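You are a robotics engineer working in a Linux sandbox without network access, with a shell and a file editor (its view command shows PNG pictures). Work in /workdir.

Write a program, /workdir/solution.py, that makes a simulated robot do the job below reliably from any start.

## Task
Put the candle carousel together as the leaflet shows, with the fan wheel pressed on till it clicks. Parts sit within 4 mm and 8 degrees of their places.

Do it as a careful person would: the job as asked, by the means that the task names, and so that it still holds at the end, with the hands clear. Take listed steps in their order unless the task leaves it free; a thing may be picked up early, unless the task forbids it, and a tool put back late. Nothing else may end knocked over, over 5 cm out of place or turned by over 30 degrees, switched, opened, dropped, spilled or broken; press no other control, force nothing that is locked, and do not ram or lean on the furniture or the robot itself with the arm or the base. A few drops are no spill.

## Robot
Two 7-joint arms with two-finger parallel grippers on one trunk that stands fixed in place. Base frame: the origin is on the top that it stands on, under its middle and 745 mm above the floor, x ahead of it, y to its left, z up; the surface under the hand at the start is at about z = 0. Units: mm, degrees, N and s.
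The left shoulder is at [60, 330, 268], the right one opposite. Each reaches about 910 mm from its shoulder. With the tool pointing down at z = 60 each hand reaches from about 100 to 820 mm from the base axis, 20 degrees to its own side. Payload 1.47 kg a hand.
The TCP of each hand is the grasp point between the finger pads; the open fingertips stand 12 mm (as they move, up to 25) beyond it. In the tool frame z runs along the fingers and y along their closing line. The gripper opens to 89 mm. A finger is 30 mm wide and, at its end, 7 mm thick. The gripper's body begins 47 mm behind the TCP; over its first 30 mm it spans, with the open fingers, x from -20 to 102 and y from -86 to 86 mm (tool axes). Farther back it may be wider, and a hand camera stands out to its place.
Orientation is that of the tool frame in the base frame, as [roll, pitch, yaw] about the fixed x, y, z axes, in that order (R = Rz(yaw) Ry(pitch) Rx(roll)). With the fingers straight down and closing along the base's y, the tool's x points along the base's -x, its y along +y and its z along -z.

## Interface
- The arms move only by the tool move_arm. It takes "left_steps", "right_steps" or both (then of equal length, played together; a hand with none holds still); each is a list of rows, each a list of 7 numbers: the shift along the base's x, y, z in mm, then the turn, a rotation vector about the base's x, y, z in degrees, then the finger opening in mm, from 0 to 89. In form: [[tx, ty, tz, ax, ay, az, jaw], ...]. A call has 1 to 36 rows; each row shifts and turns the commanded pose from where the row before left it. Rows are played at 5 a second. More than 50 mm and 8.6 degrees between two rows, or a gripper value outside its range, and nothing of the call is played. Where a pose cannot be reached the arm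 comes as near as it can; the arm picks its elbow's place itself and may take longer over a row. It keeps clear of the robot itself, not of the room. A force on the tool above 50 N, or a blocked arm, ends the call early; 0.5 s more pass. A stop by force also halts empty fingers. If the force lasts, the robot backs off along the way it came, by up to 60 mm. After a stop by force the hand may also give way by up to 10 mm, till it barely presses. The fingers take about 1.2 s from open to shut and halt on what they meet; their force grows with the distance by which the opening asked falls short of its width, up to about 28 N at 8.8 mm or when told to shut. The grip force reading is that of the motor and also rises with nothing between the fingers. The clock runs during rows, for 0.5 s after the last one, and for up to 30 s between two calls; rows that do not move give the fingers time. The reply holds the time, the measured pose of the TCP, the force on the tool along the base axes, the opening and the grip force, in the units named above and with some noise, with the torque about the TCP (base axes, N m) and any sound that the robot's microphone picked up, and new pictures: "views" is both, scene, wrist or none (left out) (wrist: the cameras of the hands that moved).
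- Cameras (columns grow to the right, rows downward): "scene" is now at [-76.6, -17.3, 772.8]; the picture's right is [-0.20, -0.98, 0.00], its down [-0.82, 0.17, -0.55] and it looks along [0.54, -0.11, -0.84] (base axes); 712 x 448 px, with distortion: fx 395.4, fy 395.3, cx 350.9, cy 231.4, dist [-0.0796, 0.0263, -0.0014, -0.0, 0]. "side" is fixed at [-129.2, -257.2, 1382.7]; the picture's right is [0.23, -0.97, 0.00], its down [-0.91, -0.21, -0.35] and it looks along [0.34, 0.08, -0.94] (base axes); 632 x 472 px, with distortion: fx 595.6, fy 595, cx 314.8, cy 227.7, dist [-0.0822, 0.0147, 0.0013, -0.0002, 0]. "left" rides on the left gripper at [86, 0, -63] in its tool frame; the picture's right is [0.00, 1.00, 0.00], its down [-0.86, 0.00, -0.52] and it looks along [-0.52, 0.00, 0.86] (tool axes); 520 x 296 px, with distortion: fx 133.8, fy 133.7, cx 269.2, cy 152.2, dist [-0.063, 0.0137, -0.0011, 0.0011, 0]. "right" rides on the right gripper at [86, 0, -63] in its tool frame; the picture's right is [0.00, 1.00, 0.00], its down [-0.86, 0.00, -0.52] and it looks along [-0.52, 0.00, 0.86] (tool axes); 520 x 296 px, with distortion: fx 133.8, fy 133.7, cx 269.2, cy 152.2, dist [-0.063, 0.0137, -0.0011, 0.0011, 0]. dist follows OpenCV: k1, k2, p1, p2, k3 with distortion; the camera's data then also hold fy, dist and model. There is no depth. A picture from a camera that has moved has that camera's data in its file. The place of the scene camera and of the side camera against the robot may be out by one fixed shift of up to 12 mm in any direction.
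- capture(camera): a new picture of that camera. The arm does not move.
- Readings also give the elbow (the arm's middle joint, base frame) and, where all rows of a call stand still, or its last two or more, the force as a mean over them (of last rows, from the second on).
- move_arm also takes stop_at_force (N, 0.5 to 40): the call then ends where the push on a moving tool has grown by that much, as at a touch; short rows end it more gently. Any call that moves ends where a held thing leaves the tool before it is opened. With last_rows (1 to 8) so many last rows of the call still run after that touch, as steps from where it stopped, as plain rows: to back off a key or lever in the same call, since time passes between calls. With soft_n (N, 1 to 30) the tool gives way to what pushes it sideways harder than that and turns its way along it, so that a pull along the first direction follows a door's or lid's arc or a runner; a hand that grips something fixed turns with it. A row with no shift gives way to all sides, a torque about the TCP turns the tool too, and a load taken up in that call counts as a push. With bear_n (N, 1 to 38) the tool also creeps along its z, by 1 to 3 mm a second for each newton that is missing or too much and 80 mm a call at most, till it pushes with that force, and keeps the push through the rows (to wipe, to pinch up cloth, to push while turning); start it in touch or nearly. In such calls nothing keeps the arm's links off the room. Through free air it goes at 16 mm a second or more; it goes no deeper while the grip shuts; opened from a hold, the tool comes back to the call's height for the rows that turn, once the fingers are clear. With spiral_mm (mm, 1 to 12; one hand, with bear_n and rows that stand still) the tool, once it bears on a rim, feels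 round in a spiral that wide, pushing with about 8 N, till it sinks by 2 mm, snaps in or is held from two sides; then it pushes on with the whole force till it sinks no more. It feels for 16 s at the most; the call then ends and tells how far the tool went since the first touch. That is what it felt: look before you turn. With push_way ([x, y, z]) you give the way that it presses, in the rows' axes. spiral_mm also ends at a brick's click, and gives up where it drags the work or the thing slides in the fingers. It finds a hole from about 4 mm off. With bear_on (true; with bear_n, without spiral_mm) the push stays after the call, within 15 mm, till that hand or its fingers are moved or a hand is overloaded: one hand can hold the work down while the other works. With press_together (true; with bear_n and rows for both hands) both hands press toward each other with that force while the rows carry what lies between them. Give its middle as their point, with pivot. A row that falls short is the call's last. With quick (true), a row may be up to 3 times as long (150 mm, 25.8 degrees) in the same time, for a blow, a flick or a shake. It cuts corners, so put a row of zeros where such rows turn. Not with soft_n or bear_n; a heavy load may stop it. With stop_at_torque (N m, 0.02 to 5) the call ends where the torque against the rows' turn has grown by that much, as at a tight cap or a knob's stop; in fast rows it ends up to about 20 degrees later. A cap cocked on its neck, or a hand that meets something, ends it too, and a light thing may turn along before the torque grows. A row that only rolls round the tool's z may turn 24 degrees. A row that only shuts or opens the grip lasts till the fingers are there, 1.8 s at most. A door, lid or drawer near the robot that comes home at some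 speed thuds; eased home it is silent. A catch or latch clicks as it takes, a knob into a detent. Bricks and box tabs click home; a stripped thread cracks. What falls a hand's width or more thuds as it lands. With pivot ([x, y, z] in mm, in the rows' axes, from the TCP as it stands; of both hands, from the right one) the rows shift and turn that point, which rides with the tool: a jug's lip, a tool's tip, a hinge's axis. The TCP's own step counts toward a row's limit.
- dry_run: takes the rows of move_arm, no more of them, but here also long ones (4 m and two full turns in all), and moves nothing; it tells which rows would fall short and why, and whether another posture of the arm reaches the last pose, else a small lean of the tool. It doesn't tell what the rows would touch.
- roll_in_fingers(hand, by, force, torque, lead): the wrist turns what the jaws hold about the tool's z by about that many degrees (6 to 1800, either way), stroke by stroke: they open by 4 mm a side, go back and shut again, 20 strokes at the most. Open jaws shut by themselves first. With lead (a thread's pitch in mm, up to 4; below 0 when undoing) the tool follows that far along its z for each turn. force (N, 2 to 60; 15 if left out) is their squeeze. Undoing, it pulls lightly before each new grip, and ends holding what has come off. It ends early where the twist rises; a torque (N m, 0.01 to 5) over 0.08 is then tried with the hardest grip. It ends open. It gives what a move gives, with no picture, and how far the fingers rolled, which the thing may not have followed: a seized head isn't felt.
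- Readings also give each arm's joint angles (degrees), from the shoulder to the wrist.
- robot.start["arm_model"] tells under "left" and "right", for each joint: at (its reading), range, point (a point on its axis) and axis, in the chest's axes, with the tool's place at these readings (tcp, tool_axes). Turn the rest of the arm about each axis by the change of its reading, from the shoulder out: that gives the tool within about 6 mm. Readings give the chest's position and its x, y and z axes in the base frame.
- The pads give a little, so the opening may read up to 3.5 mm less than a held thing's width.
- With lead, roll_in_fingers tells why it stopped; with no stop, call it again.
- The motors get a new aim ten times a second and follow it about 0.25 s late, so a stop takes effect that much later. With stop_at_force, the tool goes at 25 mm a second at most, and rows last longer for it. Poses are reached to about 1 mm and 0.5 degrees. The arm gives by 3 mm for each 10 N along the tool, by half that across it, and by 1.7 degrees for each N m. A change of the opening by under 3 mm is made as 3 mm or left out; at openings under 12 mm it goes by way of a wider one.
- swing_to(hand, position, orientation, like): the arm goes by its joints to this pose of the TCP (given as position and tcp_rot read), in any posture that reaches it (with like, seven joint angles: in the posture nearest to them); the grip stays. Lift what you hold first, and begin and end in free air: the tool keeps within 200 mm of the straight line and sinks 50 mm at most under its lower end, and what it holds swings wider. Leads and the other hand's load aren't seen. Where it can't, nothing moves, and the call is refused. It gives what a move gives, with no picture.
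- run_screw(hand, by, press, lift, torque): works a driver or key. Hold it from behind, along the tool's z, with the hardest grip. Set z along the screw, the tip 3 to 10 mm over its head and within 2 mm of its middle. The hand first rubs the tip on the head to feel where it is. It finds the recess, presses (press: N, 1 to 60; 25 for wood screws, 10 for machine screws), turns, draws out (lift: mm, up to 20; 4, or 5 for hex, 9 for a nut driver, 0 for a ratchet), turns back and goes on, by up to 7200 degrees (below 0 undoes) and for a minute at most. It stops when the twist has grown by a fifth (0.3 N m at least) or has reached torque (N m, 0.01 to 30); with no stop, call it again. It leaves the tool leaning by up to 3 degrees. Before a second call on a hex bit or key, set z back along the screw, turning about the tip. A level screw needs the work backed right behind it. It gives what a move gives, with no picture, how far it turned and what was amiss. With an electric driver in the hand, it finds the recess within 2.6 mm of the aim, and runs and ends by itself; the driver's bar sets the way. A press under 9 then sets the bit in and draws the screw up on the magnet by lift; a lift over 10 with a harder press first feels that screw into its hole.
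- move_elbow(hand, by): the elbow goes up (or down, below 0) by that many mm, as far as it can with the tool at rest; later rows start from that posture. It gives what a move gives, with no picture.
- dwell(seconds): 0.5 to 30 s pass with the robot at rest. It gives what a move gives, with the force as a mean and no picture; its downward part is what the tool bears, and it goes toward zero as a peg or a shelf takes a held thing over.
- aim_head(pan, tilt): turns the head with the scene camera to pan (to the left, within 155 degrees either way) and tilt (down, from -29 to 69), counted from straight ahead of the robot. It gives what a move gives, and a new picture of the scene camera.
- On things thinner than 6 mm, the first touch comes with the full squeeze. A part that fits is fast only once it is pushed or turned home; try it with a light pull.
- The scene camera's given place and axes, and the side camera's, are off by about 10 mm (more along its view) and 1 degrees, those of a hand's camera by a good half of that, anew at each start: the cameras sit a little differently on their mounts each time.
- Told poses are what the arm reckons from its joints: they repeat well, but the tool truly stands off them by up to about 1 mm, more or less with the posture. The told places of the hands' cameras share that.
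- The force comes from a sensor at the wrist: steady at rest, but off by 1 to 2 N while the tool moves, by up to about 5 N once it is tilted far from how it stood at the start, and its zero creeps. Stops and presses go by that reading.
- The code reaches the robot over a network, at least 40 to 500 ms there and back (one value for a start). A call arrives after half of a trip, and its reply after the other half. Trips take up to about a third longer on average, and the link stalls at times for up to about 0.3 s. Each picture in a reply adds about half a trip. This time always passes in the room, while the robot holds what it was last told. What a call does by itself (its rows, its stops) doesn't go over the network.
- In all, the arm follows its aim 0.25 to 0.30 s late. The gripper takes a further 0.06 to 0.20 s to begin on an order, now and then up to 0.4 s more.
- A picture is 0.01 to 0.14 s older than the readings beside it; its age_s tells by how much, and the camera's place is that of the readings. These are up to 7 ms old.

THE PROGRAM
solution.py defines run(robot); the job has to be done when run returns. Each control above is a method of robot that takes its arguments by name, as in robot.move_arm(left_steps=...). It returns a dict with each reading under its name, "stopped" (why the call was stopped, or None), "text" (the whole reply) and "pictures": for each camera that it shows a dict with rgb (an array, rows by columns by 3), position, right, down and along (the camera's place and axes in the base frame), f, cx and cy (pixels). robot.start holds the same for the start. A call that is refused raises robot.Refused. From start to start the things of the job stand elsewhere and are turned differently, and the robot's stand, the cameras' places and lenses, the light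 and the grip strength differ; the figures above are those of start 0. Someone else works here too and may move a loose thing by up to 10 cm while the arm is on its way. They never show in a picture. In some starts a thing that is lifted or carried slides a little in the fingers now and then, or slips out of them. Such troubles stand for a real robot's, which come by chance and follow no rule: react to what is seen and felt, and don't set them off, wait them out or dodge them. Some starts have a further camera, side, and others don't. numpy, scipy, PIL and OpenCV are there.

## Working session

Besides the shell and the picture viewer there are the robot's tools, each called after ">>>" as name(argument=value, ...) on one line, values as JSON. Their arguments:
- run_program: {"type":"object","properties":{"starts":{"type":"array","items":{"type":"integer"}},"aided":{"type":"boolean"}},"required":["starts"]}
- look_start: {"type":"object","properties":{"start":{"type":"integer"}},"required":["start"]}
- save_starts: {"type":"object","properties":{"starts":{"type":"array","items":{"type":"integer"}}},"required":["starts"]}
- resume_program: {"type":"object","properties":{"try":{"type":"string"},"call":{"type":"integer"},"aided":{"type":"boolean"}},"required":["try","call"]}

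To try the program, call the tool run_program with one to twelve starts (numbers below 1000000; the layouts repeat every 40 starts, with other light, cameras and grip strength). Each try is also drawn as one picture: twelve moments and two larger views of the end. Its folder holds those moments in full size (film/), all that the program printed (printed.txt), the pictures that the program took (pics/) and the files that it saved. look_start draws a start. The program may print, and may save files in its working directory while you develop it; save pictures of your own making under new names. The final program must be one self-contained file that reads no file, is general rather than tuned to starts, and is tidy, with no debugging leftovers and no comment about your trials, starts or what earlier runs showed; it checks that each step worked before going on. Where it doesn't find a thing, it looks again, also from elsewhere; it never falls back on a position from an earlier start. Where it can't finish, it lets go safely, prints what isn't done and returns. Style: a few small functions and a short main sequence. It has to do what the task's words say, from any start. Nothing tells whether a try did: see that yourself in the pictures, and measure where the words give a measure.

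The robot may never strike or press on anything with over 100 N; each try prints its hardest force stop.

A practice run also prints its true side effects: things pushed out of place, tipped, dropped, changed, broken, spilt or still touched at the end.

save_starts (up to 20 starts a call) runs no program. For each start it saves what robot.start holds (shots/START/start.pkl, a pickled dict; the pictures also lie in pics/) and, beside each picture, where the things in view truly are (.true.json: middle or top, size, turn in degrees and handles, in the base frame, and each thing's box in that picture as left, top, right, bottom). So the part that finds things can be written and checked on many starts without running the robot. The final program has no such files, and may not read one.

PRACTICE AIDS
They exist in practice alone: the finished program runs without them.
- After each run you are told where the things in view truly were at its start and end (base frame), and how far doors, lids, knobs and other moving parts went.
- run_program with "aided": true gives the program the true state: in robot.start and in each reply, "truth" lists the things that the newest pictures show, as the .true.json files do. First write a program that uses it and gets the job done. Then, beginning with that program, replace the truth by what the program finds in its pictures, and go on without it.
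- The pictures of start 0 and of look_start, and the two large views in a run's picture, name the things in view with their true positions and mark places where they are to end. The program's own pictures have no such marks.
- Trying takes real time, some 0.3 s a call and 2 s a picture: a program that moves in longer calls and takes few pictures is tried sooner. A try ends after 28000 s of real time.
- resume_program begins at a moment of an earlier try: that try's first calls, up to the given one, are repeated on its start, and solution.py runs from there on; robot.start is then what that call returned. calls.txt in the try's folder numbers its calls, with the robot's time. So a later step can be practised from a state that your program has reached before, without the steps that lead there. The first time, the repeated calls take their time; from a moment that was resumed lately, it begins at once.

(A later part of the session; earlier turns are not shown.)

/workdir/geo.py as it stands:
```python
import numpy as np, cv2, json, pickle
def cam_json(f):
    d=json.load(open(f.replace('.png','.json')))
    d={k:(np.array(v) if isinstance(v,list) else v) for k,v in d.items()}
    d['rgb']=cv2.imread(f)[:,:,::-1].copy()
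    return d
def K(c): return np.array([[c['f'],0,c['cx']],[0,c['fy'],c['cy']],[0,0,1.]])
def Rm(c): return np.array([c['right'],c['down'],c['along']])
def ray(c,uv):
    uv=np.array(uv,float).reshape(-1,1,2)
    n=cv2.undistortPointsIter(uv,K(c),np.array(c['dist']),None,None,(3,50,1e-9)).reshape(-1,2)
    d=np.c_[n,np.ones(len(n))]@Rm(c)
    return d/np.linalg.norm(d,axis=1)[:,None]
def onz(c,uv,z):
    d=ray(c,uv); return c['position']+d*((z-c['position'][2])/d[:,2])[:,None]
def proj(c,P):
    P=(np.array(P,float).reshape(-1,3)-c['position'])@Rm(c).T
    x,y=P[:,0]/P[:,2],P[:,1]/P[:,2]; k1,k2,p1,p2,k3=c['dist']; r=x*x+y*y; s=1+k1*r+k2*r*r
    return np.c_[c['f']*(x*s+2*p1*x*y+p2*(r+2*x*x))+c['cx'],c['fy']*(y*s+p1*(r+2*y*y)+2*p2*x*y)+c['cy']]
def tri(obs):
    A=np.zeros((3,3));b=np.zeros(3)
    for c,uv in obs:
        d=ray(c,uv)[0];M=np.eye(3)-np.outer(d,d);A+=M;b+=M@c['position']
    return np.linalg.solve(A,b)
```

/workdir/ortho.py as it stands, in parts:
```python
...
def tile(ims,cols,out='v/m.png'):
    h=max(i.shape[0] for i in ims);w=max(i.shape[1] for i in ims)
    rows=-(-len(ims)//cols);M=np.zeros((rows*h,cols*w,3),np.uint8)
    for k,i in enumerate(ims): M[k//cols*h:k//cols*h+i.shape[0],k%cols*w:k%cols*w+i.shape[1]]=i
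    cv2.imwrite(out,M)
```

>>> run_program(starts=[1,5,10,11,16,19,28,33,35,15], aided=true)

```text
start 1: the program ran to its end; ended at 114 s after 63 calls; force stops 0; side effects: none; picture: runs/009_start1/film.png
truly, at the start (base frame, mm): carousel base middle [270.0, -97.0, 9.0], turned -88.0 degrees; red turntable middle [558.0, 190.0, 80.0], turned -94.0 degrees; wooden fir middle [156.0, 83.0, 10.0], turned 99.0 degrees; wooden snowman middle [463.0, -26.0, 28.0], turned -64.0 degrees; wooden bell middle [302.0, 292.0, 25.0], turned -58.0 degrees; turned post middle [450.0, 175.0, 71.0], turned -90.0 degrees; red candle middle [318.0, 55.0, 41.0], turned -90.0 degrees; turned post middle [420.0, 230.0, 71.0], turned -90.0 degrees; red candle middle [318.0, 115.0, 41.0], turned -90.0 degrees; turned post middle [385.0, 175.0, 71.0], turned -90.0 degrees; red candle middle [318.0, 175.0, 41.0], turned -90.0 degrees; green crown piece middle [297.0, -303.0, 31.0], turned -30.0 degrees; fan vane middle [175.0, -493.0, 9.0], turned -85.0 degrees; fan vane middle [294.0, -452.0, 29.0], turned 90.0 degrees; fan vane middle [338.0, -452.0, 29.0], turned 90.0 degrees; fan vane middle [582.0, -486.0, 9.0], turned 6.0 degrees
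truly, at the end (base frame, mm): carousel base middle [270.0, -97.0, 9.0], turned -88.0 degrees; red turntable middle [558.0, 190.0, 80.0], turned -94.0 degrees; wooden fir middle [156.0, 83.0, 10.0], turned 99.0 degrees; wooden snowman middle [463.0, -26.0, 28.0], turned -64.0 degrees; wooden bell middle [302.0, 292.0, 25.0], turned -58.0 degrees; turned post middle [450.0, 175.0, 71.0], turned -90.0 degrees; red candle middle [318.0, 55.0, 41.0], turned -90.0 degrees; turned post middle [420.0, 230.0, 71.0], turned -90.0 degrees; red candle middle [318.0, 115.0, 41.0], turned -90.0 degrees; turned post middle [385.0, 175.0, 71.0], turned -90.0 degrees; red candle middle [318.0, 175.0, 41.0], turned -90.0 degrees; green crown piece middle [297.0, -303.0, 31.0], turned -30.0 degrees; fan vane middle [175.0, -493.0, 9.0], turned -85.0 degrees; fan vane middle [294.0, -452.0, 29.0], turned 90.0 degrees; fan vane middle [338.0, -452.0, 29.0], turned 90.0 degrees; fan vane middle [582.0, -486.0, 9.0], turned 6.0 degrees
left [np.float64(270.0), np.float64(-97.0), 260] -100 [ 64.   0.  -0. 112.   0.  68. -36.] [0.00017116] [ 52.4   0.   11.5 111.6   0.   68.3 -36.2] None
left [np.float64(270.0), np.float64(-97.0), 260] -40 [ 64.   0.   0. 112.   0.  68.  24.] [0.00010265] [ 4.940e+01  0.000e+00  1.440e+01  1.116e+02 -1.000e-01  6.820e+01
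  2.410e+01] None
left [np.float64(270.0), np.float64(-97.0), 260] 50 [ 64.   0.   0. 112.   0.  68. 114.] [0.00051202] [ 4.680e+01  1.000e-01  1.710e+01  1.116e+02 -2.000e-01  6.830e+01
  1.141e+02] None

start 5: the program ran to its end; ended at 116 s after 63 calls; force stops 0; side effects: none; picture: runs/009_start5/film.png
truly, at the start (base frame, mm): carousel base middle [318.0, -107.0, 9.0], turned -93.0 degrees; red turntable middle [189.0, 111.0, 77.0], turned -1.0 degrees; wooden fir middle [352.0, 296.0, 31.0], turned 152.0 degrees; wooden snowman middle [546.0, 249.0, 11.0], turned -58.0 degrees; wooden bell middle [401.0, 282.0, 25.0], turned -44.0 degrees; turned post middle [450.0, 175.0, 71.0], turned -90.0 degrees; red candle middle [318.0, 55.0, 41.0], turned -90.0 degrees; turned post middle [420.0, 230.0, 71.0], turned -90.0 degrees; red candle middle [318.0, 115.0, 41.0], turned -90.0 degrees; turned post middle [385.0, 175.0, 71.0], turned -90.0 degrees; red candle middle [318.0, 175.0, 41.0], turned -90.0 degrees; green crown piece middle [297.0, -303.0, 31.0], turned -30.0 degrees; fan vane middle [250.0, -452.0, 29.0], turned 90.0 degrees; fan vane middle [172.0, -451.0, 9.0], turned 76.0 degrees; fan vane middle [333.0, -474.0, 30.0], turned -74.0 degrees; fan vane middle [228.0, -569.0, 9.0], turned -47.0 degrees
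truly, at the end (base frame, mm): carousel base middle [318.0, -107.0, 9.0], turned -93.0 degrees; red turntable middle [189.0, 111.0, 77.0], turned -1.0 degrees; wooden fir middle [352.0, 296.0, 31.0], turned 152.0 degrees; wooden snowman middle [546.0, 249.0, 11.0], turned -58.0 degrees; wooden bell middle [401.0, 282.0, 25.0], turned -44.0 degrees; turned post middle [450.0, 175.0, 71.0], turned -90.0 degrees; red candle middle [318.0, 55.0, 41.0], turned -90.0 degrees; turned post middle [420.0, 230.0, 71.0], turned -90.0 degrees; red candle middle [318.0, 115.0, 41.0], turned -90.0 degrees; turned post middle [385.0, 175.0, 71.0], turned -90.0 degrees; red candle middle [318.0, 175.0, 41.0], turned -90.0 degrees; green crown piece middle [297.0, -303.0, 31.0], turned -30.0 degrees; fan vane middle [250.0, -452.0, 29.0], turned 90.0 degrees; fan vane middle [172.0, -451.0, 9.0], turned 76.0 degrees; fan vane middle [333.0, -474.0, 30.0], turned -74.0 degrees; fan vane middle [228.0, -569.0, 9.0], turned -47.0 degrees
left [440, np.float64(14.0), 250] -90 [ 40.   4.  -0. 109.   0.  67. -50.] [0.00021146] [ 49.1   3.9  -9.4 108.8   0.6  67.4 -50.6] None

start 10: the program ran to its end; ended at 113 s after 63 calls; force stops 0; side effects: none; picture: runs/009_start10/film.png
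truly, at the start (base frame, mm): carousel base middle [345.0, -60.0, 9.0], turned -90.0 degrees; red turntable middle [470.0, 130.0, 87.0], turned -90.0 degrees; wooden fir middle [212.0, -64.0, 31.0], turned -88.0 degrees; wooden snowman middle [258.0, 267.0, 28.0], turned -46.0 degrees; wooden bell middle [394.0, 351.0, 25.0], turned 22.0 degrees; turned post middle [500.0, 225.0, 71.0], turned -90.0 degrees; red candle middle [368.0, 105.0, 41.0], turned -90.0 degrees; turned post middle [470.0, 280.0, 71.0], turned -90.0 degrees; red candle middle [368.0, 165.0, 41.0], turned -90.0 degrees; turned post middle [435.0, 225.0, 71.0], turned -90.0 degrees; red candle middle [368.0, 225.0, 41.0], turned -90.0 degrees; green crown piece middle [347.0, -253.0, 31.0], turned -30.0 degrees; fan vane middle [300.0, -402.0, 29.0], turned 90.0 degrees; fan vane middle [344.0, -402.0, 29.0], turned 90.0 degrees; fan vane middle [258.0, -493.0, 9.0], turned 165.0 degrees; fan vane middle [434.0, -429.0, 17.0], turned -8.0 degrees
truly, at the end (base frame, mm): carousel base middle [345.0, -60.0, 9.0], turned -90.0 degrees; red turntable middle [470.0, 130.0, 87.0], turned -90.0 degrees; wooden fir middle [212.0, -64.0, 31.0], turned -88.0 degrees; wooden snowman middle [258.0, 267.0, 28.0], turned -46.0 degrees; wooden bell middle [394.0, 351.0, 25.0], turned 22.0 degrees; turned post middle [500.0, 225.0, 71.0], turned -90.0 degrees; red candle middle [368.0, 105.0, 41.0], turned -90.0 degrees; turned post middle [470.0, 280.0, 71.0], turned -90.0 degrees; red candle middle [368.0, 165.0, 41.0], turned -90.0 degrees; turned post middle [435.0, 225.0, 71.0], turned -90.0 degrees; red candle middle [368.0, 225.0, 41.0], turned -90.0 degrees; green crown piece middle [347.0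, -253.0, 31.0], turned -30.0 degrees; fan vane middle [300.0, -402.0, 29.0], turned 90.0 degrees; fan vane middle [344.0, -402.0, 29.0], turned 90.0 degrees; fan vane middle [258.0, -493.0, 9.0], turned 165.0 degrees; fan vane middle [434.0, -429.0, 17.0], turned -8.0 degrees
left [np.float64(345.0), np.float64(-60.0), 260] -100 [ 54.   1.  -0. 110.  -0.  69. -46.] [0.00020573] [ 40.9   1.5  13.1 110.   -0.2  68.6 -46. ] None
left [np.float64(345.0), np.float64(-60.0), 260] -40 [ 54.   1.   0. 110.  -0.  69.  14.] [5.31355284e-05] [ 39.3   1.4  14.6 110.   -0.3  68.6  14.1] None
left [np.float64(345.0), np.float64(-60.0), 260] 50 [ 54.   1.   0. 110.  -0.  69. 104.] [0.00044385] [ 38.3   1.2  15.6 110.3  -0.4  68.2 103.9] None

start 11: the program ran to its end; ended at 112 s after 63 calls; force stops 0; side effects: none; picture: runs/009_start11/film.png
truly, at the start (base frame, mm): carousel base middle [295.0, -110.0, 9.0], turned -90.0 degrees; red turntable middle [420.0, 80.0, 87.0], turned -90.0 degrees; wooden fir middle [243.0, -6.0, 18.0], turned -121.0 degrees; wooden snowman middle [177.0, 41.0, 28.0], turned -2.0 degrees; wooden bell middle [419.0, 315.0, 25.0], turned 126.0 degrees; turned post middle [450.0, 175.0, 71.0], turned -90.0 degrees; red candle middle [318.0, 55.0, 41.0], turned -90.0 degrees; turned post middle [420.0, 230.0, 71.0], turned -90.0 degrees; red candle middle [318.0, 115.0, 41.0], turned -90.0 degrees; turned post middle [385.0, 175.0, 71.0], turned -90.0 degrees; red candle middle [318.0, 175.0, 41.0], turned -90.0 degrees; green crown piece middle [297.0, -303.0, 31.0], turned -30.0 degrees; fan vane middle [409.0, -576.0, 9.0], turned -116.0 degrees; fan vane middle [294.0, -452.0, 29.0], turned 90.0 degrees; fan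 vane middle [202.0, -529.0, 9.0], turned -55.0 degrees; fan vane middle [382.0, -452.0, 29.0], turned 90.0 degrees
truly, at the end (base frame, mm): carousel base middle [295.0, -110.0, 9.0], turned -90.0 degrees; red turntable middle [420.0, 80.0, 87.0], turned -90.0 degrees; wooden fir middle [243.0, -6.0, 18.0], turned -121.0 degrees; wooden snowman middle [177.0, 41.0, 28.0], turned -2.0 degrees; wooden bell middle [419.0, 315.0, 25.0], turned 126.0 degrees; turned post middle [450.0, 175.0, 71.0], turned -90.0 degrees; red candle middle [318.0, 55.0, 41.0], turned -90.0 degrees; turned post middle [420.0, 230.0, 71.0], turned -90.0 degrees; red candle middle [318.0, 115.0, 41.0], turned -90.0 degrees; turned post middle [385.0, 175.0, 71.0], turned -90.0 degrees; red candle middle [318.0, 175.0, 41.0], turned -90.0 degrees; green crown piece middle [297.0, -303.0, 31.0], turned -30.0 degrees; fan vane middle [409.0, -576.0, 9.0], turned -116.0 degrees; fan vane middle [294.0, -452.0, 29.0], turned 90.0 degrees; fan vane middle [202.0, -529.0, 9.0], turned -55.0 degrees; fan vane middle [382.0, -452.0, 29.0], turned 90.0 degrees
left [440, np.float64(11.0), 250] -90 [ 40.   4.  -0. 108.  -0.  67. -50.] [0.00019966] [ 49.4   4.2  -9.6 108.5   0.7  67.4 -50.4] None

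start 16: the program ran to its end; ended at 109 s after 63 calls; force stops 0; side effects: none; picture: runs/009_start16/film.png
truly, at the start (base frame, mm): carousel base middle [331.0, -64.0, 9.0], turned -87.0 degrees; red turntable middle [415.0, 424.0, 80.0], turned -86.0 degrees; wooden fir middle [478.0, 48.0, 31.0], turned -120.0 degrees; wooden snowman middle [218.0, 225.0, 11.0], turned -98.0 degrees; wooden bell middle [564.0, 311.0, 25.0], turned 24.0 degrees; turned post middle [500.0, 225.0, 71.0], turned -90.0 degrees; red candle middle [368.0, 105.0, 41.0], turned -90.0 degrees; turned post middle [470.0, 280.0, 71.0], turned -90.0 degrees; red candle middle [368.0, 165.0, 41.0], turned -90.0 degrees; turned post middle [435.0, 225.0, 71.0], turned -90.0 degrees; red candle middle [368.0, 225.0, 41.0], turned -90.0 degrees; green crown piece middle [347.0, -253.0, 31.0], turned -30.0 degrees; fan vane middle [253.0, -417.0, 15.0], turned -25.0 degrees; fan vane middle [344.0, -402.0, 29.0], turned 90.0 degrees; fan vane middle [388.0, -402.0, 29.0], turned 90.0 degrees; fan vane middle [438.0, -522.0, 9.0], turned -147.0 degrees
truly, at the end (base frame, mm): carousel base middle [331.0, -64.0, 9.0], turned -87.0 degrees; red turntable middle [415.0, 424.0, 80.0], turned -86.0 degrees; wooden fir middle [478.0, 48.0, 31.0], turned -120.0 degrees; wooden snowman middle [218.0, 225.0, 11.0], turned -98.0 degrees; wooden bell middle [564.0, 311.0, 25.0], turned 24.0 degrees; turned post middle [500.0, 225.0, 71.0], turned -90.0 degrees; red candle middle [368.0, 105.0, 41.0], turned -90.0 degrees; turned post middle [470.0, 280.0, 71.0], turned -90.0 degrees; red candle middle [368.0, 165.0, 41.0], turned -90.0 degrees; turned post middle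 [435.0, 225.0, 71.0], turned -90.0 degrees; red candle middle [368.0, 225.0, 41.0], turned -90.0 degrees; green crown piece middle [347.0, -253.0, 31.0], turned -30.0 degrees; fan vane middle [253.0, -417.0, 15.0], turned -25.0 degrees; fan vane middle [344.0, -402.0, 29.0], turned 90.0 degrees; fan vane middle [388.0, -402.0, 29.0], turned 90.0 degrees; fan vane middle [438.0, -522.0, 9.0], turned -147.0 degrees
left [np.float64(331.0), np.float64(-64.0), 260] -100 [ 55.   1.  -0. 111.   0.  68. -45.] [0.00020743] [ 42.5   0.6  13.1 111.   -0.2  68.4 -44.1] None
left [np.float64(331.0), np.float64(-64.0), 260] -40 [ 55.   1.   0. 111.   0.  68.  15.] [5.91240751e-05] [ 40.5   0.5  15.1 111.1  -0.2  68.4  15.6] None
left [np.float64(331.0), np.float64(-64.0), 260] 50 [ 55.   0.   0. 111.   0.  68. 105.] [0.00046533] [ 38.8   0.5  16.7 111.1  -0.2  68.3 105.7] None

start 19: the program ran to its end; ended at 109 s after 63 calls; force stops 0; side effects: none; picture: runs/009_start19/film.png
truly, at the start (base frame, mm): carousel base middle [345.0, -60.0, 9.0], turned -90.0 degrees; red turntable middle [612.0, 247.0, 80.0], turned 83.0 degrees; wooden fir middle [339.0, 328.0, 31.0], turned 115.0 degrees; wooden snowman middle [486.0, 361.0, 11.0], turned 174.0 degrees; wooden bell middle [211.0, 156.0, 25.0], turned -161.0 degrees; turned post middle [493.0, 209.0, 71.0], turned -93.0 degrees; red candle middle [354.0, 97.0, 41.0], turned -93.0 degrees; turned post middle [466.0, 265.0, 71.0], turned -93.0 degrees; red candle middle [357.0, 156.0, 41.0], turned -93.0 degrees; turned post middle [428.0, 213.0, 71.0], turned -93.0 degrees; red candle middle [361.0, 216.0, 41.0], turned -93.0 degrees; green crown piece middle [347.0, -253.0, 31.0], turned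 -30.0 degrees; fan vane middle [340.0, -501.0, 9.0], turned -176.0 degrees; fan vane middle [575.0, -498.0, 9.0], turned -10.0 degrees; fan vane middle [388.0, -402.0, 29.0], turned 90.0 degrees; fan vane middle [622.0, -321.0, 9.0], turned -12.0 degrees
truly, at the end (base frame, mm): carousel base middle [345.0, -60.0, 9.0], turned -90.0 degrees; red turntable middle [612.0, 247.0, 80.0], turned 83.0 degrees; wooden fir middle [339.0, 328.0, 31.0], turned 115.0 degrees; wooden snowman middle [486.0, 361.0, 11.0], turned 174.0 degrees; wooden bell middle [211.0, 156.0, 25.0], turned -161.0 degrees; turned post middle [493.0, 209.0, 71.0], turned -93.0 degrees; red candle middle [354.0, 97.0, 41.0], turned -93.0 degrees; turned post middle [466.0, 265.0, 71.0], turned -93.0 degrees; red candle middle [357.0, 156.0, 41.0], turned -93.0 degrees; turned post middle [428.0, 213.0, 71.0], turned -93.0 degrees; red candle middle [361.0, 216.0, 41.0], turned -93.0 degrees; green crown piece middle [347.0, -253.0, 31.0], turned -30.0 degrees; fan vane middle [340.0, -501.0, 9.0], turned -176.0 degrees; fan vane middle [575.0, -498.0, 9.0], turned -10.0 degrees; fan vane middle [388.0, -402.0, 29.0], turned 90.0 degrees; fan vane middle [622.0, -321.0, 9.0], turned -12.0 degrees
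left [np.float64(345.0), np.float64(-60.0), 260] -100 [ 54.   1.  -0. 110.   0.  69. -46.] [0.00020166] [ 41.    1.4  13.  110.   -0.3  68.6 -45.7] None
left [np.float64(345.0), np.float64(-60.0), 260] -40 [ 54.   1.   0. 110.   0.  69.  14.] [6.01087947e-05] [ 39.4   1.4  14.5 110.1  -0.3  68.5  13.9] None
left [np.float64(345.0), np.float64(-60.0), 260] 50 [ 54.   1.   0. 110.   0.  69. 104.] [0.00045062] [ 38.5   1.4  15.6 110.2  -0.5  68.4 104.2] None

start 28: the program ran to its end; ended at 105 s after 63 calls; force stops 0; side effects: none; picture: runs/009_start28/film.png
truly, at the start (base frame, mm): carousel base middle [297.0, -52.0, 9.0], turned -88.0 degrees; red turntable middle [385.0, 372.0, 76.0], turned 100.0 degrees; wooden fir middle [213.0, 208.0, 31.0], turned -137.0 degrees; wooden snowman middle [259.0, 156.0, 28.0], turned 112.0 degrees; wooden bell middle [255.0, 88.0, 25.0], turned -8.0 degrees; turned post middle [501.0, 236.0, 71.0], turned -92.0 degrees; red candle middle [365.0, 121.0, 41.0], turned -92.0 degrees; turned post middle [473.0, 292.0, 71.0], turned -92.0 degrees; red candle middle [367.0, 181.0, 41.0], turned -92.0 degrees; turned post middle [436.0, 239.0, 71.0], turned -92.0 degrees; red candle middle [369.0, 241.0, 41.0], turned -92.0 degrees; green crown piece middle [329.0, -246.0, 31.0], turned -30.0 degrees; fan vane middle [282.0, -395.0, 29.0], turned 90.0 degrees; fan vane middle [326.0, -395.0, 29.0], turned 90.0 degrees; fan vane middle [207.0, -404.0, 9.0], turned 106.0 degrees; fan vane middle [518.0, -440.0, 29.0], turned -80.0 degrees
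truly, at the end (base frame, mm): carousel base middle [297.0, -52.0, 9.0], turned -88.0 degrees; red turntable middle [385.0, 372.0, 76.0], turned 100.0 degrees; wooden fir middle [213.0, 208.0, 31.0], turned -137.0 degrees; wooden snowman middle [259.0, 156.0, 28.0], turned 112.0 degrees; wooden bell middle [255.0, 88.0, 25.0], turned -8.0 degrees; turned post middle [501.0, 236.0, 71.0], turned -92.0 degrees; red candle middle [365.0, 121.0, 41.0], turned -92.0 degrees; turned post middle [473.0, 292.0, 71.0], turned -92.0 degrees; red candle middle [367.0, 181.0, 41.0], turned -92.0 degrees; turned post middle [436.0, 239.0, 71.0], turned -92.0 degrees; red candle middle [369.0, 241.0, 41.0], turned -92.0 degrees; green crown piece middle [329.0, -246.0, 31.0], turned -30.0 degrees; fan vane middle [282.0, -395.0, 29.0], turned 90.0 degrees; fan vane middle [326.0, -395.0, 29.0], turned 90.0 degrees; fan vane middle [207.0, -404.0, 9.0], turned 106.0 degrees; fan vane middle [518.0, -440.0, 29.0], turned -80.0 degrees
left [np.float64(297.0), np.float64(-52.0), 260] -40 [ 58.  -5.   0. 117.  -0.  68.  18.] [9.47817816e-05] [ 48.1  -4.9   9.6 117.    1.   67.9  17.5] None

start 33: the program ran to its end; ended at 139 s after 63 calls; force stops 0; side effects: none; picture: runs/009_start33/film.png
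truly, at the start (base frame, mm): carousel base middle [334.0, -113.0, 9.0], turned -93.0 degrees; red turntable middle [420.0, 80.0, 87.0], turned -90.0 degrees; wooden fir middle [150.0, -89.0, 31.0], turned 24.0 degrees; wooden snowman middle [491.0, 255.0, 28.0], turned -91.0 degrees; wooden bell middle [239.0, 292.0, 25.0], turned 123.0 degrees; turned post middle [450.0, 175.0, 71.0], turned -90.0 degrees; red candle middle [318.0, 55.0, 41.0], turned -90.0 degrees; turned post middle [420.0, 230.0, 71.0], turned -90.0 degrees; red candle middle [318.0, 115.0, 41.0], turned -90.0 degrees; turned post middle [385.0, 175.0, 71.0], turned -90.0 degrees; red candle middle [318.0, 175.0, 41.0], turned -90.0 degrees; green crown piece middle [261.0, -301.0, 31.0], turned -29.0 degrees; fan vane middle [284.0, -563.0, 9.0], turned -33.0 degrees; fan vane middle [253.0, -414.0, 19.0], turned 10.0 degrees; fan vane middle [582.0, -479.0, 9.0], turned -26.0 degrees; fan vane middle [462.0, -148.0, 11.0], turned 79.0 degrees
truly, at the end (base frame, mm): carousel base middle [334.0, -113.0, 9.0], turned -93.0 degrees; red turntable middle [420.0, 80.0, 87.0], turned -90.0 degrees; wooden fir middle [150.0, -89.0, 31.0], turned 24.0 degrees; wooden snowman middle [491.0, 255.0, 28.0], turned -91.0 degrees; wooden bell middle [239.0, 292.0, 25.0], turned 123.0 degrees; turned post middle [450.0, 175.0, 71.0], turned -90.0 degrees; red candle middle [318.0, 55.0, 41.0], turned -90.0 degrees; turned post middle [420.0, 230.0, 71.0], turned -90.0 degrees; red candle middle [318.0, 115.0, 41.0], turned -90.0 degrees; turned post middle [385.0, 175.0, 71.0], turned -90.0 degrees; red candle middle [318.0, 175.0, 41.0], turned -90.0 degrees; green crown piece middle [261.0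, -301.0, 31.0], turned -29.0 degrees; fan vane middle [284.0, -563.0, 9.0], turned -33.0 degrees; fan vane middle [253.0, -414.0, 19.0], turned 10.0 degrees; fan vane middle [582.0, -479.0, 9.0], turned -26.0 degrees; fan vane middle [462.0, -148.0, 11.0], turned 79.0 degrees

start 35: the program ran to its end; ended at 106 s after 63 calls; force stops 0; side effects: none; picture: runs/009_start35/film.png
truly, at the start (base frame, mm): carousel base middle [388.0, -70.0, 9.0], turned -91.0 degrees; red turntable middle [468.0, 128.0, 87.0], turned -91.0 degrees; wooden fir middle [226.0, 242.0, 31.0], turned -54.0 degrees; wooden snowman middle [372.0, 375.0, 11.0], turned -174.0 degrees; wooden bell middle [543.0, 315.0, 25.0], turned -122.0 degrees; turned post middle [500.0, 223.0, 71.0], turned -91.0 degrees; red candle middle [366.0, 105.0, 41.0], turned -91.0 degrees; turned post middle [471.0, 278.0, 71.0], turned -91.0 degrees; red candle middle [367.0, 165.0, 41.0], turned -91.0 degrees; turned post middle [435.0, 224.0, 71.0], turned -91.0 degrees; red candle middle [368.0, 225.0, 41.0], turned -91.0 degrees; green crown piece middle [347.0, -253.0, 31.0], turned -30.0 degrees; fan vane middle [205.0, -368.0, 9.0], turned -98.0 degrees; fan vane middle [344.0, -402.0, 29.0], turned 90.0 degrees; fan vane middle [383.0, -501.0, 9.0], turned -179.0 degrees; fan vane middle [592.0, -376.0, 9.0], turned 52.0 degrees
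truly, at the end (base frame, mm): carousel base middle [388.0, -70.0, 9.0], turned -91.0 degrees; red turntable middle [468.0, 128.0, 87.0], turned -91.0 degrees; wooden fir middle [226.0, 242.0, 31.0], turned -54.0 degrees; wooden snowman middle [372.0, 375.0, 11.0], turned -174.0 degrees; wooden bell middle [543.0, 315.0, 25.0], turned -122.0 degrees; turned post middle [500.0, 223.0, 71.0], turned -91.0 degrees; red candle middle [366.0, 105.0, 41.0], turned -91.0 degrees; turned post middle [471.0, 278.0, 71.0], turned -91.0 degrees; red candle middle [367.0, 165.0, 41.0], turned -91.0 degrees; turned post middle [435.0, 224.0, 71.0], turned -91.0 degrees; red candle middle [368.0, 225.0, 41.0], turned -91.0 degrees; green crown piece middle [347.0, -253.0, 31.0], turned -30.0 degrees; fan vane middle [205.0, -368.0, 9.0], turned -98.0 degrees; fan vane middle [344.0, -402.0, 29.0], turned 90.0 degrees; fan vane middle [383.0, -501.0, 9.0], turned -179.0 degrees; fan vane middle [592.0, -376.0, 9.0], turned 52.0 degrees

start 15: the program ran to its end; ended at 103 s after 63 calls; force stops 0; side effects: none; picture: runs/009_start15/film.png
truly, at the start (base frame, mm): carousel base middle [343.0, -57.0, 9.0], turned -89.0 degrees; red turntable middle [467.0, 123.0, 87.0], turned -90.0 degrees; wooden fir middle [494.0, -87.0, 31.0], turned 128.0 degrees; wooden snowman middle [238.0, 250.0, 28.0], turned -90.0 degrees; wooden bell middle [229.0, 121.0, 10.0], turned 76.0 degrees; turned post middle [497.0, 218.0, 71.0], turned -90.0 degrees; red candle middle [365.0, 97.0, 41.0], turned -90.0 degrees; turned post middle [467.0, 273.0, 71.0], turned -90.0 degrees; red candle middle [365.0, 157.0, 41.0], turned -90.0 degrees; turned post middle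 [432.0, 217.0, 71.0], turned -90.0 degrees; red candle middle [365.0, 217.0, 41.0], turned -90.0 degrees; green crown piece middle [347.0, -253.0, 31.0], turned -30.0 degrees; fan vane middle [433.0, -529.0, 9.0], turned -91.0 degrees; fan vane middle [635.0, -386.0, 9.0], turned -14.0 degrees; fan vane middle [345.0, -431.0, 30.0], turned -121.0 degrees; fan vane middle [203.0, -441.0, 9.0], turned -178.0 degrees
truly, at the end (base frame, mm): carousel base middle [343.0, -57.0, 9.0], turned -89.0 degrees; red turntable middle [467.0, 123.0, 87.0], turned -90.0 degrees; wooden fir middle [494.0, -87.0, 31.0], turned 128.0 degrees; wooden snowman middle [238.0, 250.0, 28.0], turned -90.0 degrees; wooden bell middle [229.0, 121.0, 10.0], turned 76.0 degrees; turned post middle [497.0, 218.0, 71.0], turned -90.0 degrees; red candle middle [365.0, 97.0, 41.0], turned -90.0 degrees; turned post middle [467.0, 273.0, 71.0], turned -90.0 degrees; red candle middle [365.0, 157.0, 41.0], turned -90.0 degrees; turned post middle [432.0, 217.0, 71.0], turned -90.0 degrees; red candle middle [365.0, 217.0, 41.0], turned -90.0 degrees; green crown piece middle [347.0, -253.0, 31.0], turned -30.0 degrees; fan vane middle [433.0, -529.0, 9.0], turned -91.0 degrees; fan vane middle [635.0, -386.0, 9.0], turned -14.0 degrees; fan vane middle [345.0, -431.0, 30.0], turned -121.0 degrees; fan vane middle [203.0, -441.0, 9.0], turned -178.0 degrees
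left [np.float64(343.0), np.float64(-57.0), 260] -100 [ 54.   1.  -0. 111.  -0.  68. -46.] [0.00021004] [ 41.7   1.   12.4 110.5  -0.4  68.7 -45.8] None
left [np.float64(343.0), np.float64(-57.0), 260] -40 [ 54.   1.   0. 111.  -0.  68.  14.] [5.8970808e-05] [ 39.7   0.9  14.2 110.6  -0.2  68.8  14.1] None
left [np.float64(343.0), np.float64(-57.0), 260] 50 [ 54.   1.   0. 111.  -0.  68. 104.] [0.00045875] [ 3.830e+01  8.000e-01  1.560e+01  1.108e+02 -1.000e-01  6.850e+01
  1.038e+02] None
```

```bash
cd /workdir && cat > t.py <<'E'
import pickle,cv2,numpy as np
from ortho import tile
ims=[]
for s,ids in ((1,(2,4,12,16)),(33,(2,4,12,16)),(15,(2,4,12,16)),(16,(2,4,12,16)),(10,(2,4,12,16))):
    L=pickle.load(open(f'runs/009_start{s}/log.pkl','rb'))
    for i in ids: ims.append(cv2.resize(L[i]['pic']['rgb'][::-1,::-1,::-1],None,fx=.92,fy=.92,interpolation=cv2.INTER_AREA))
tile(ims,4)
E
python t.py
```

```text
(no output)
```

View /workdir/v/m.png

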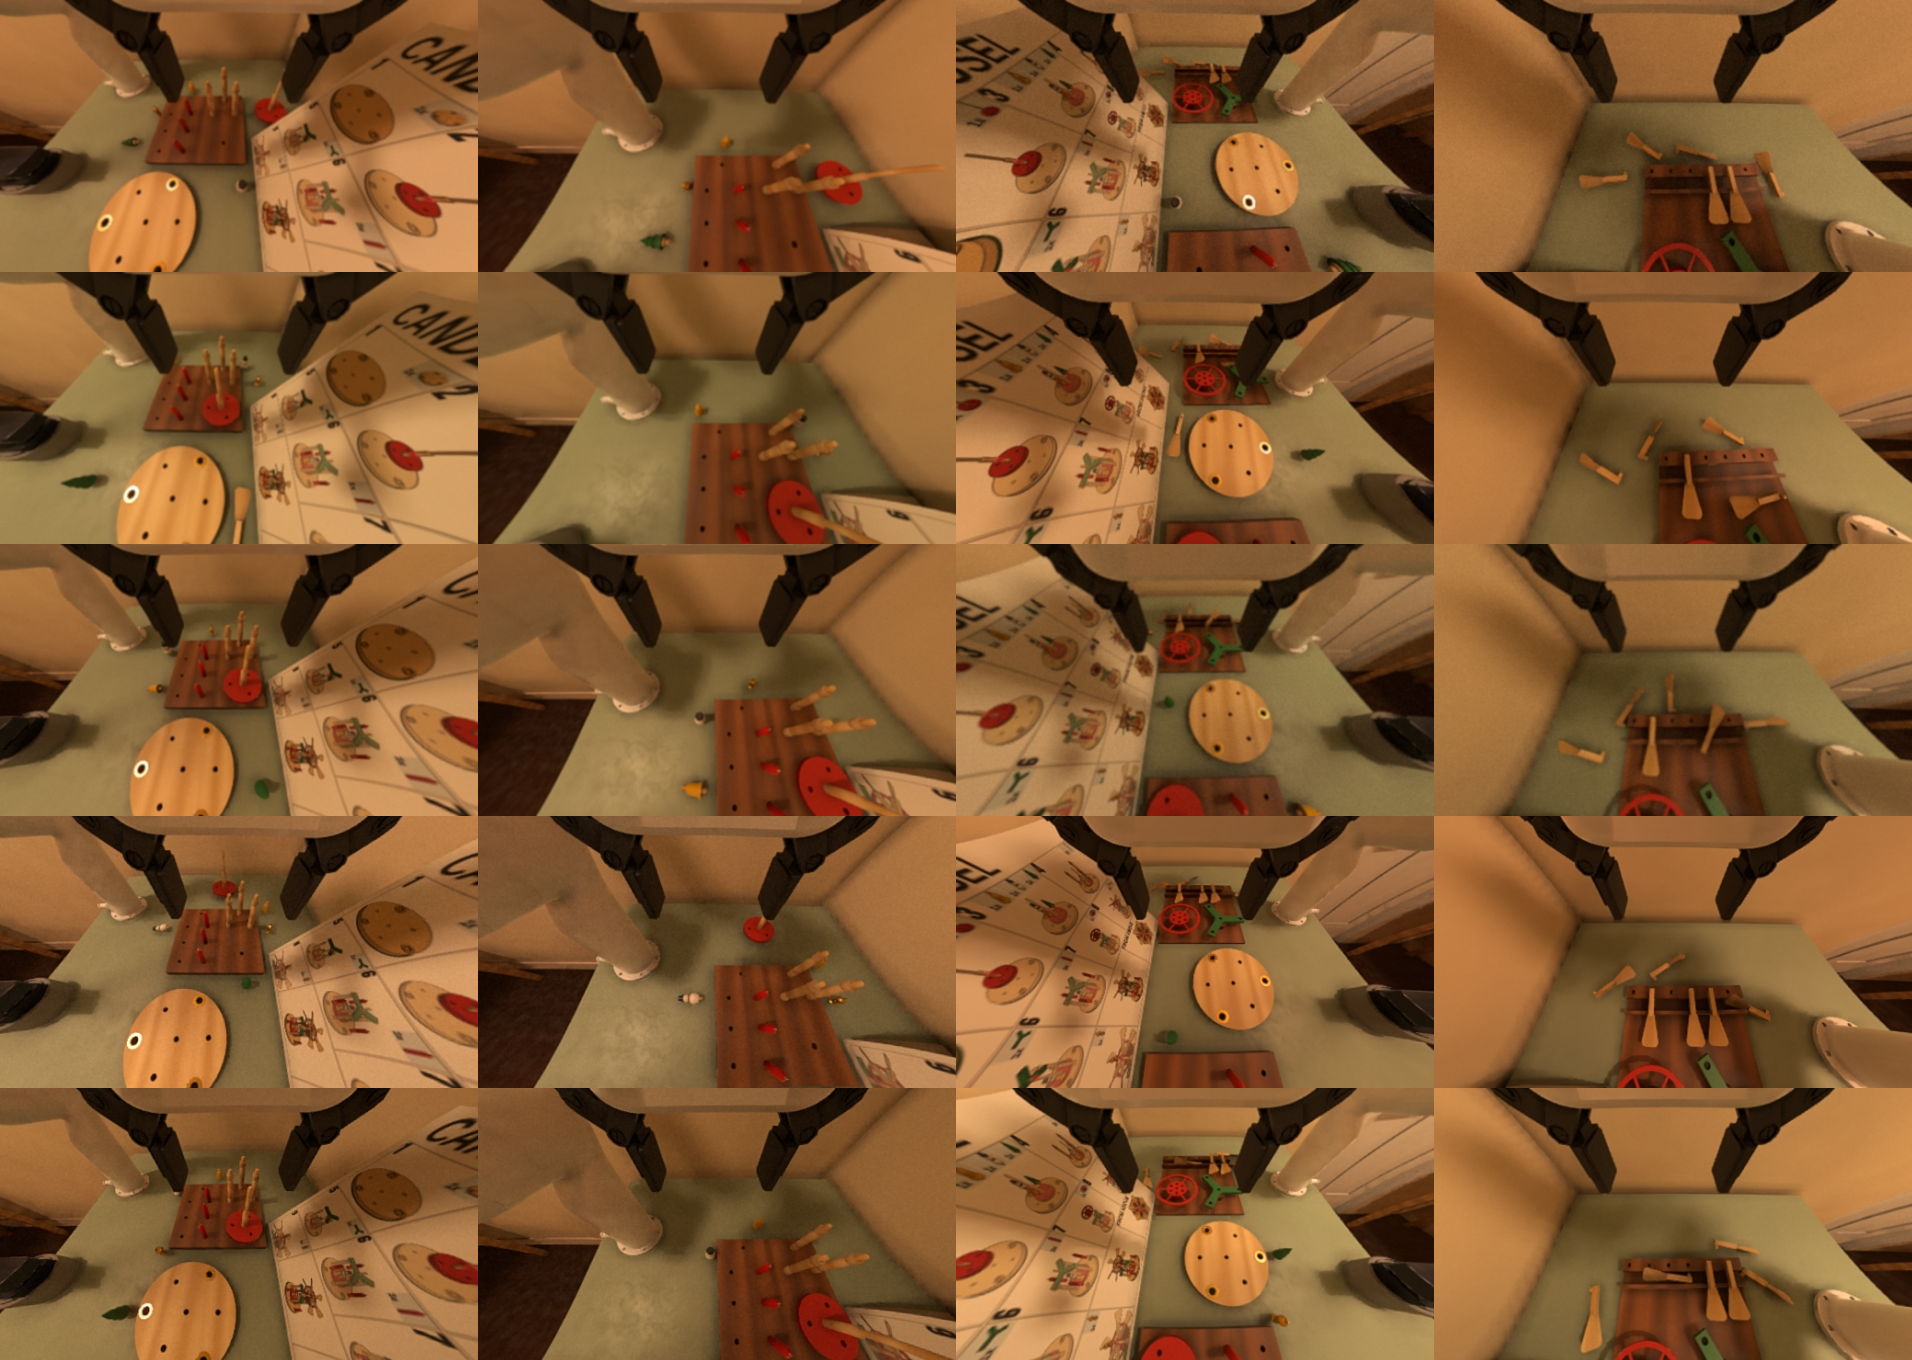

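```bash
cd /workdir && cat > t.py <<'E'
import pickle,cv2,numpy as np
from ortho import tile
from geo import *
np.set_printoptions(suppress=True,precision=2,linewidth=170)
def feat(rgb):
    l=np.log(cv2.GaussianBlur(rgb.astype(np.float32),(0,0),.7)+6); return np.dstack([l[...,1]-l[...,0],l[...,2]-l[...,0],l[...,0]])
ims=[]
for s in (1,33,15,16,10):
    L=pickle.load(open(f'runs/009_start{s}/log.pkl','rb'))
    for side in('left','right'):
        F=[];T=[]
        for e in L[1:]:
            if e['side']!=side: continue
            c=e['pic']; f=feat(c['rgb'])
            P=np.array([[x,y,0] for x in range(100,480,8) for y in range(-520,520,8)],float)
            d=(P-c['position'])@c['along']; uv=proj(c,P[d>100]).round().astype(int); ok=(uv>=0).all(1)&(uv[:,0]<520)&(uv[:,1]<190); v=f[uv[ok,1],uv[ok,0]]
            F.append(f[:200].reshape(-1,3)); v=v[v[:,0]>np.percentile(v[:,0],85)-.12]; T.append(np.median(v,0))
        T=np.array(T); t=np.median(T,0); print(s,side,t,T.std(0))
        F=np.concatenate(F)-t; F=F[F[:,2]>-1]
        H=np.histogram2d(F[:,1],F[:,0],bins=(125,125),range=((-1.6,.9),(-1.7,.8)))[0]
        im=cv2.applyColorMap(np.clip(np.log(H+1)*30,0,255).astype(np.uint8),cv2.COLORMAP_JET); im=cv2.resize(im,None,fx=3,fy=3,interpolation=0)
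        for k in np.arange(-1.5,.9,.5):
            cv2.line(im,(int((k+1.7)*150),0),(int((k+1.7)*150),375),(255,255,255),1);cv2.line(im,(0,int((k+1.6)*150)),(375,int((k+1.6)*150)),(255,255,255),1)
        ims.append(im)
tile(ims,5)
E
python t.py
```

```text
1 left [-0.25 -0.79  4.85] [0.01 0.05 0.13]
1 right [-0.22 -0.73  4.73] [0.01 0.04 0.12]
33 left [-0.18 -0.71  4.84] [0.01 0.04 0.16]
33 right [-0.24 -0.77  4.88] [0.01 0.02 0.1 ]
15 left [-0.22 -0.73  4.8 ] [0.02 0.07 0.13]
15 right [-0.18 -0.67  4.81] [0.02 0.08 0.15]
16 left [-0.22 -0.71  4.73] [0.02 0.07 0.18]
16 right [-0.25 -0.75  4.92] [0.02 0.07 0.14]
10 left [-0.22 -0.74  4.82] [0.02 0.07 0.13]
10 right [-0.19 -0.68  5.02] [0.02 0.08 0.18]
```

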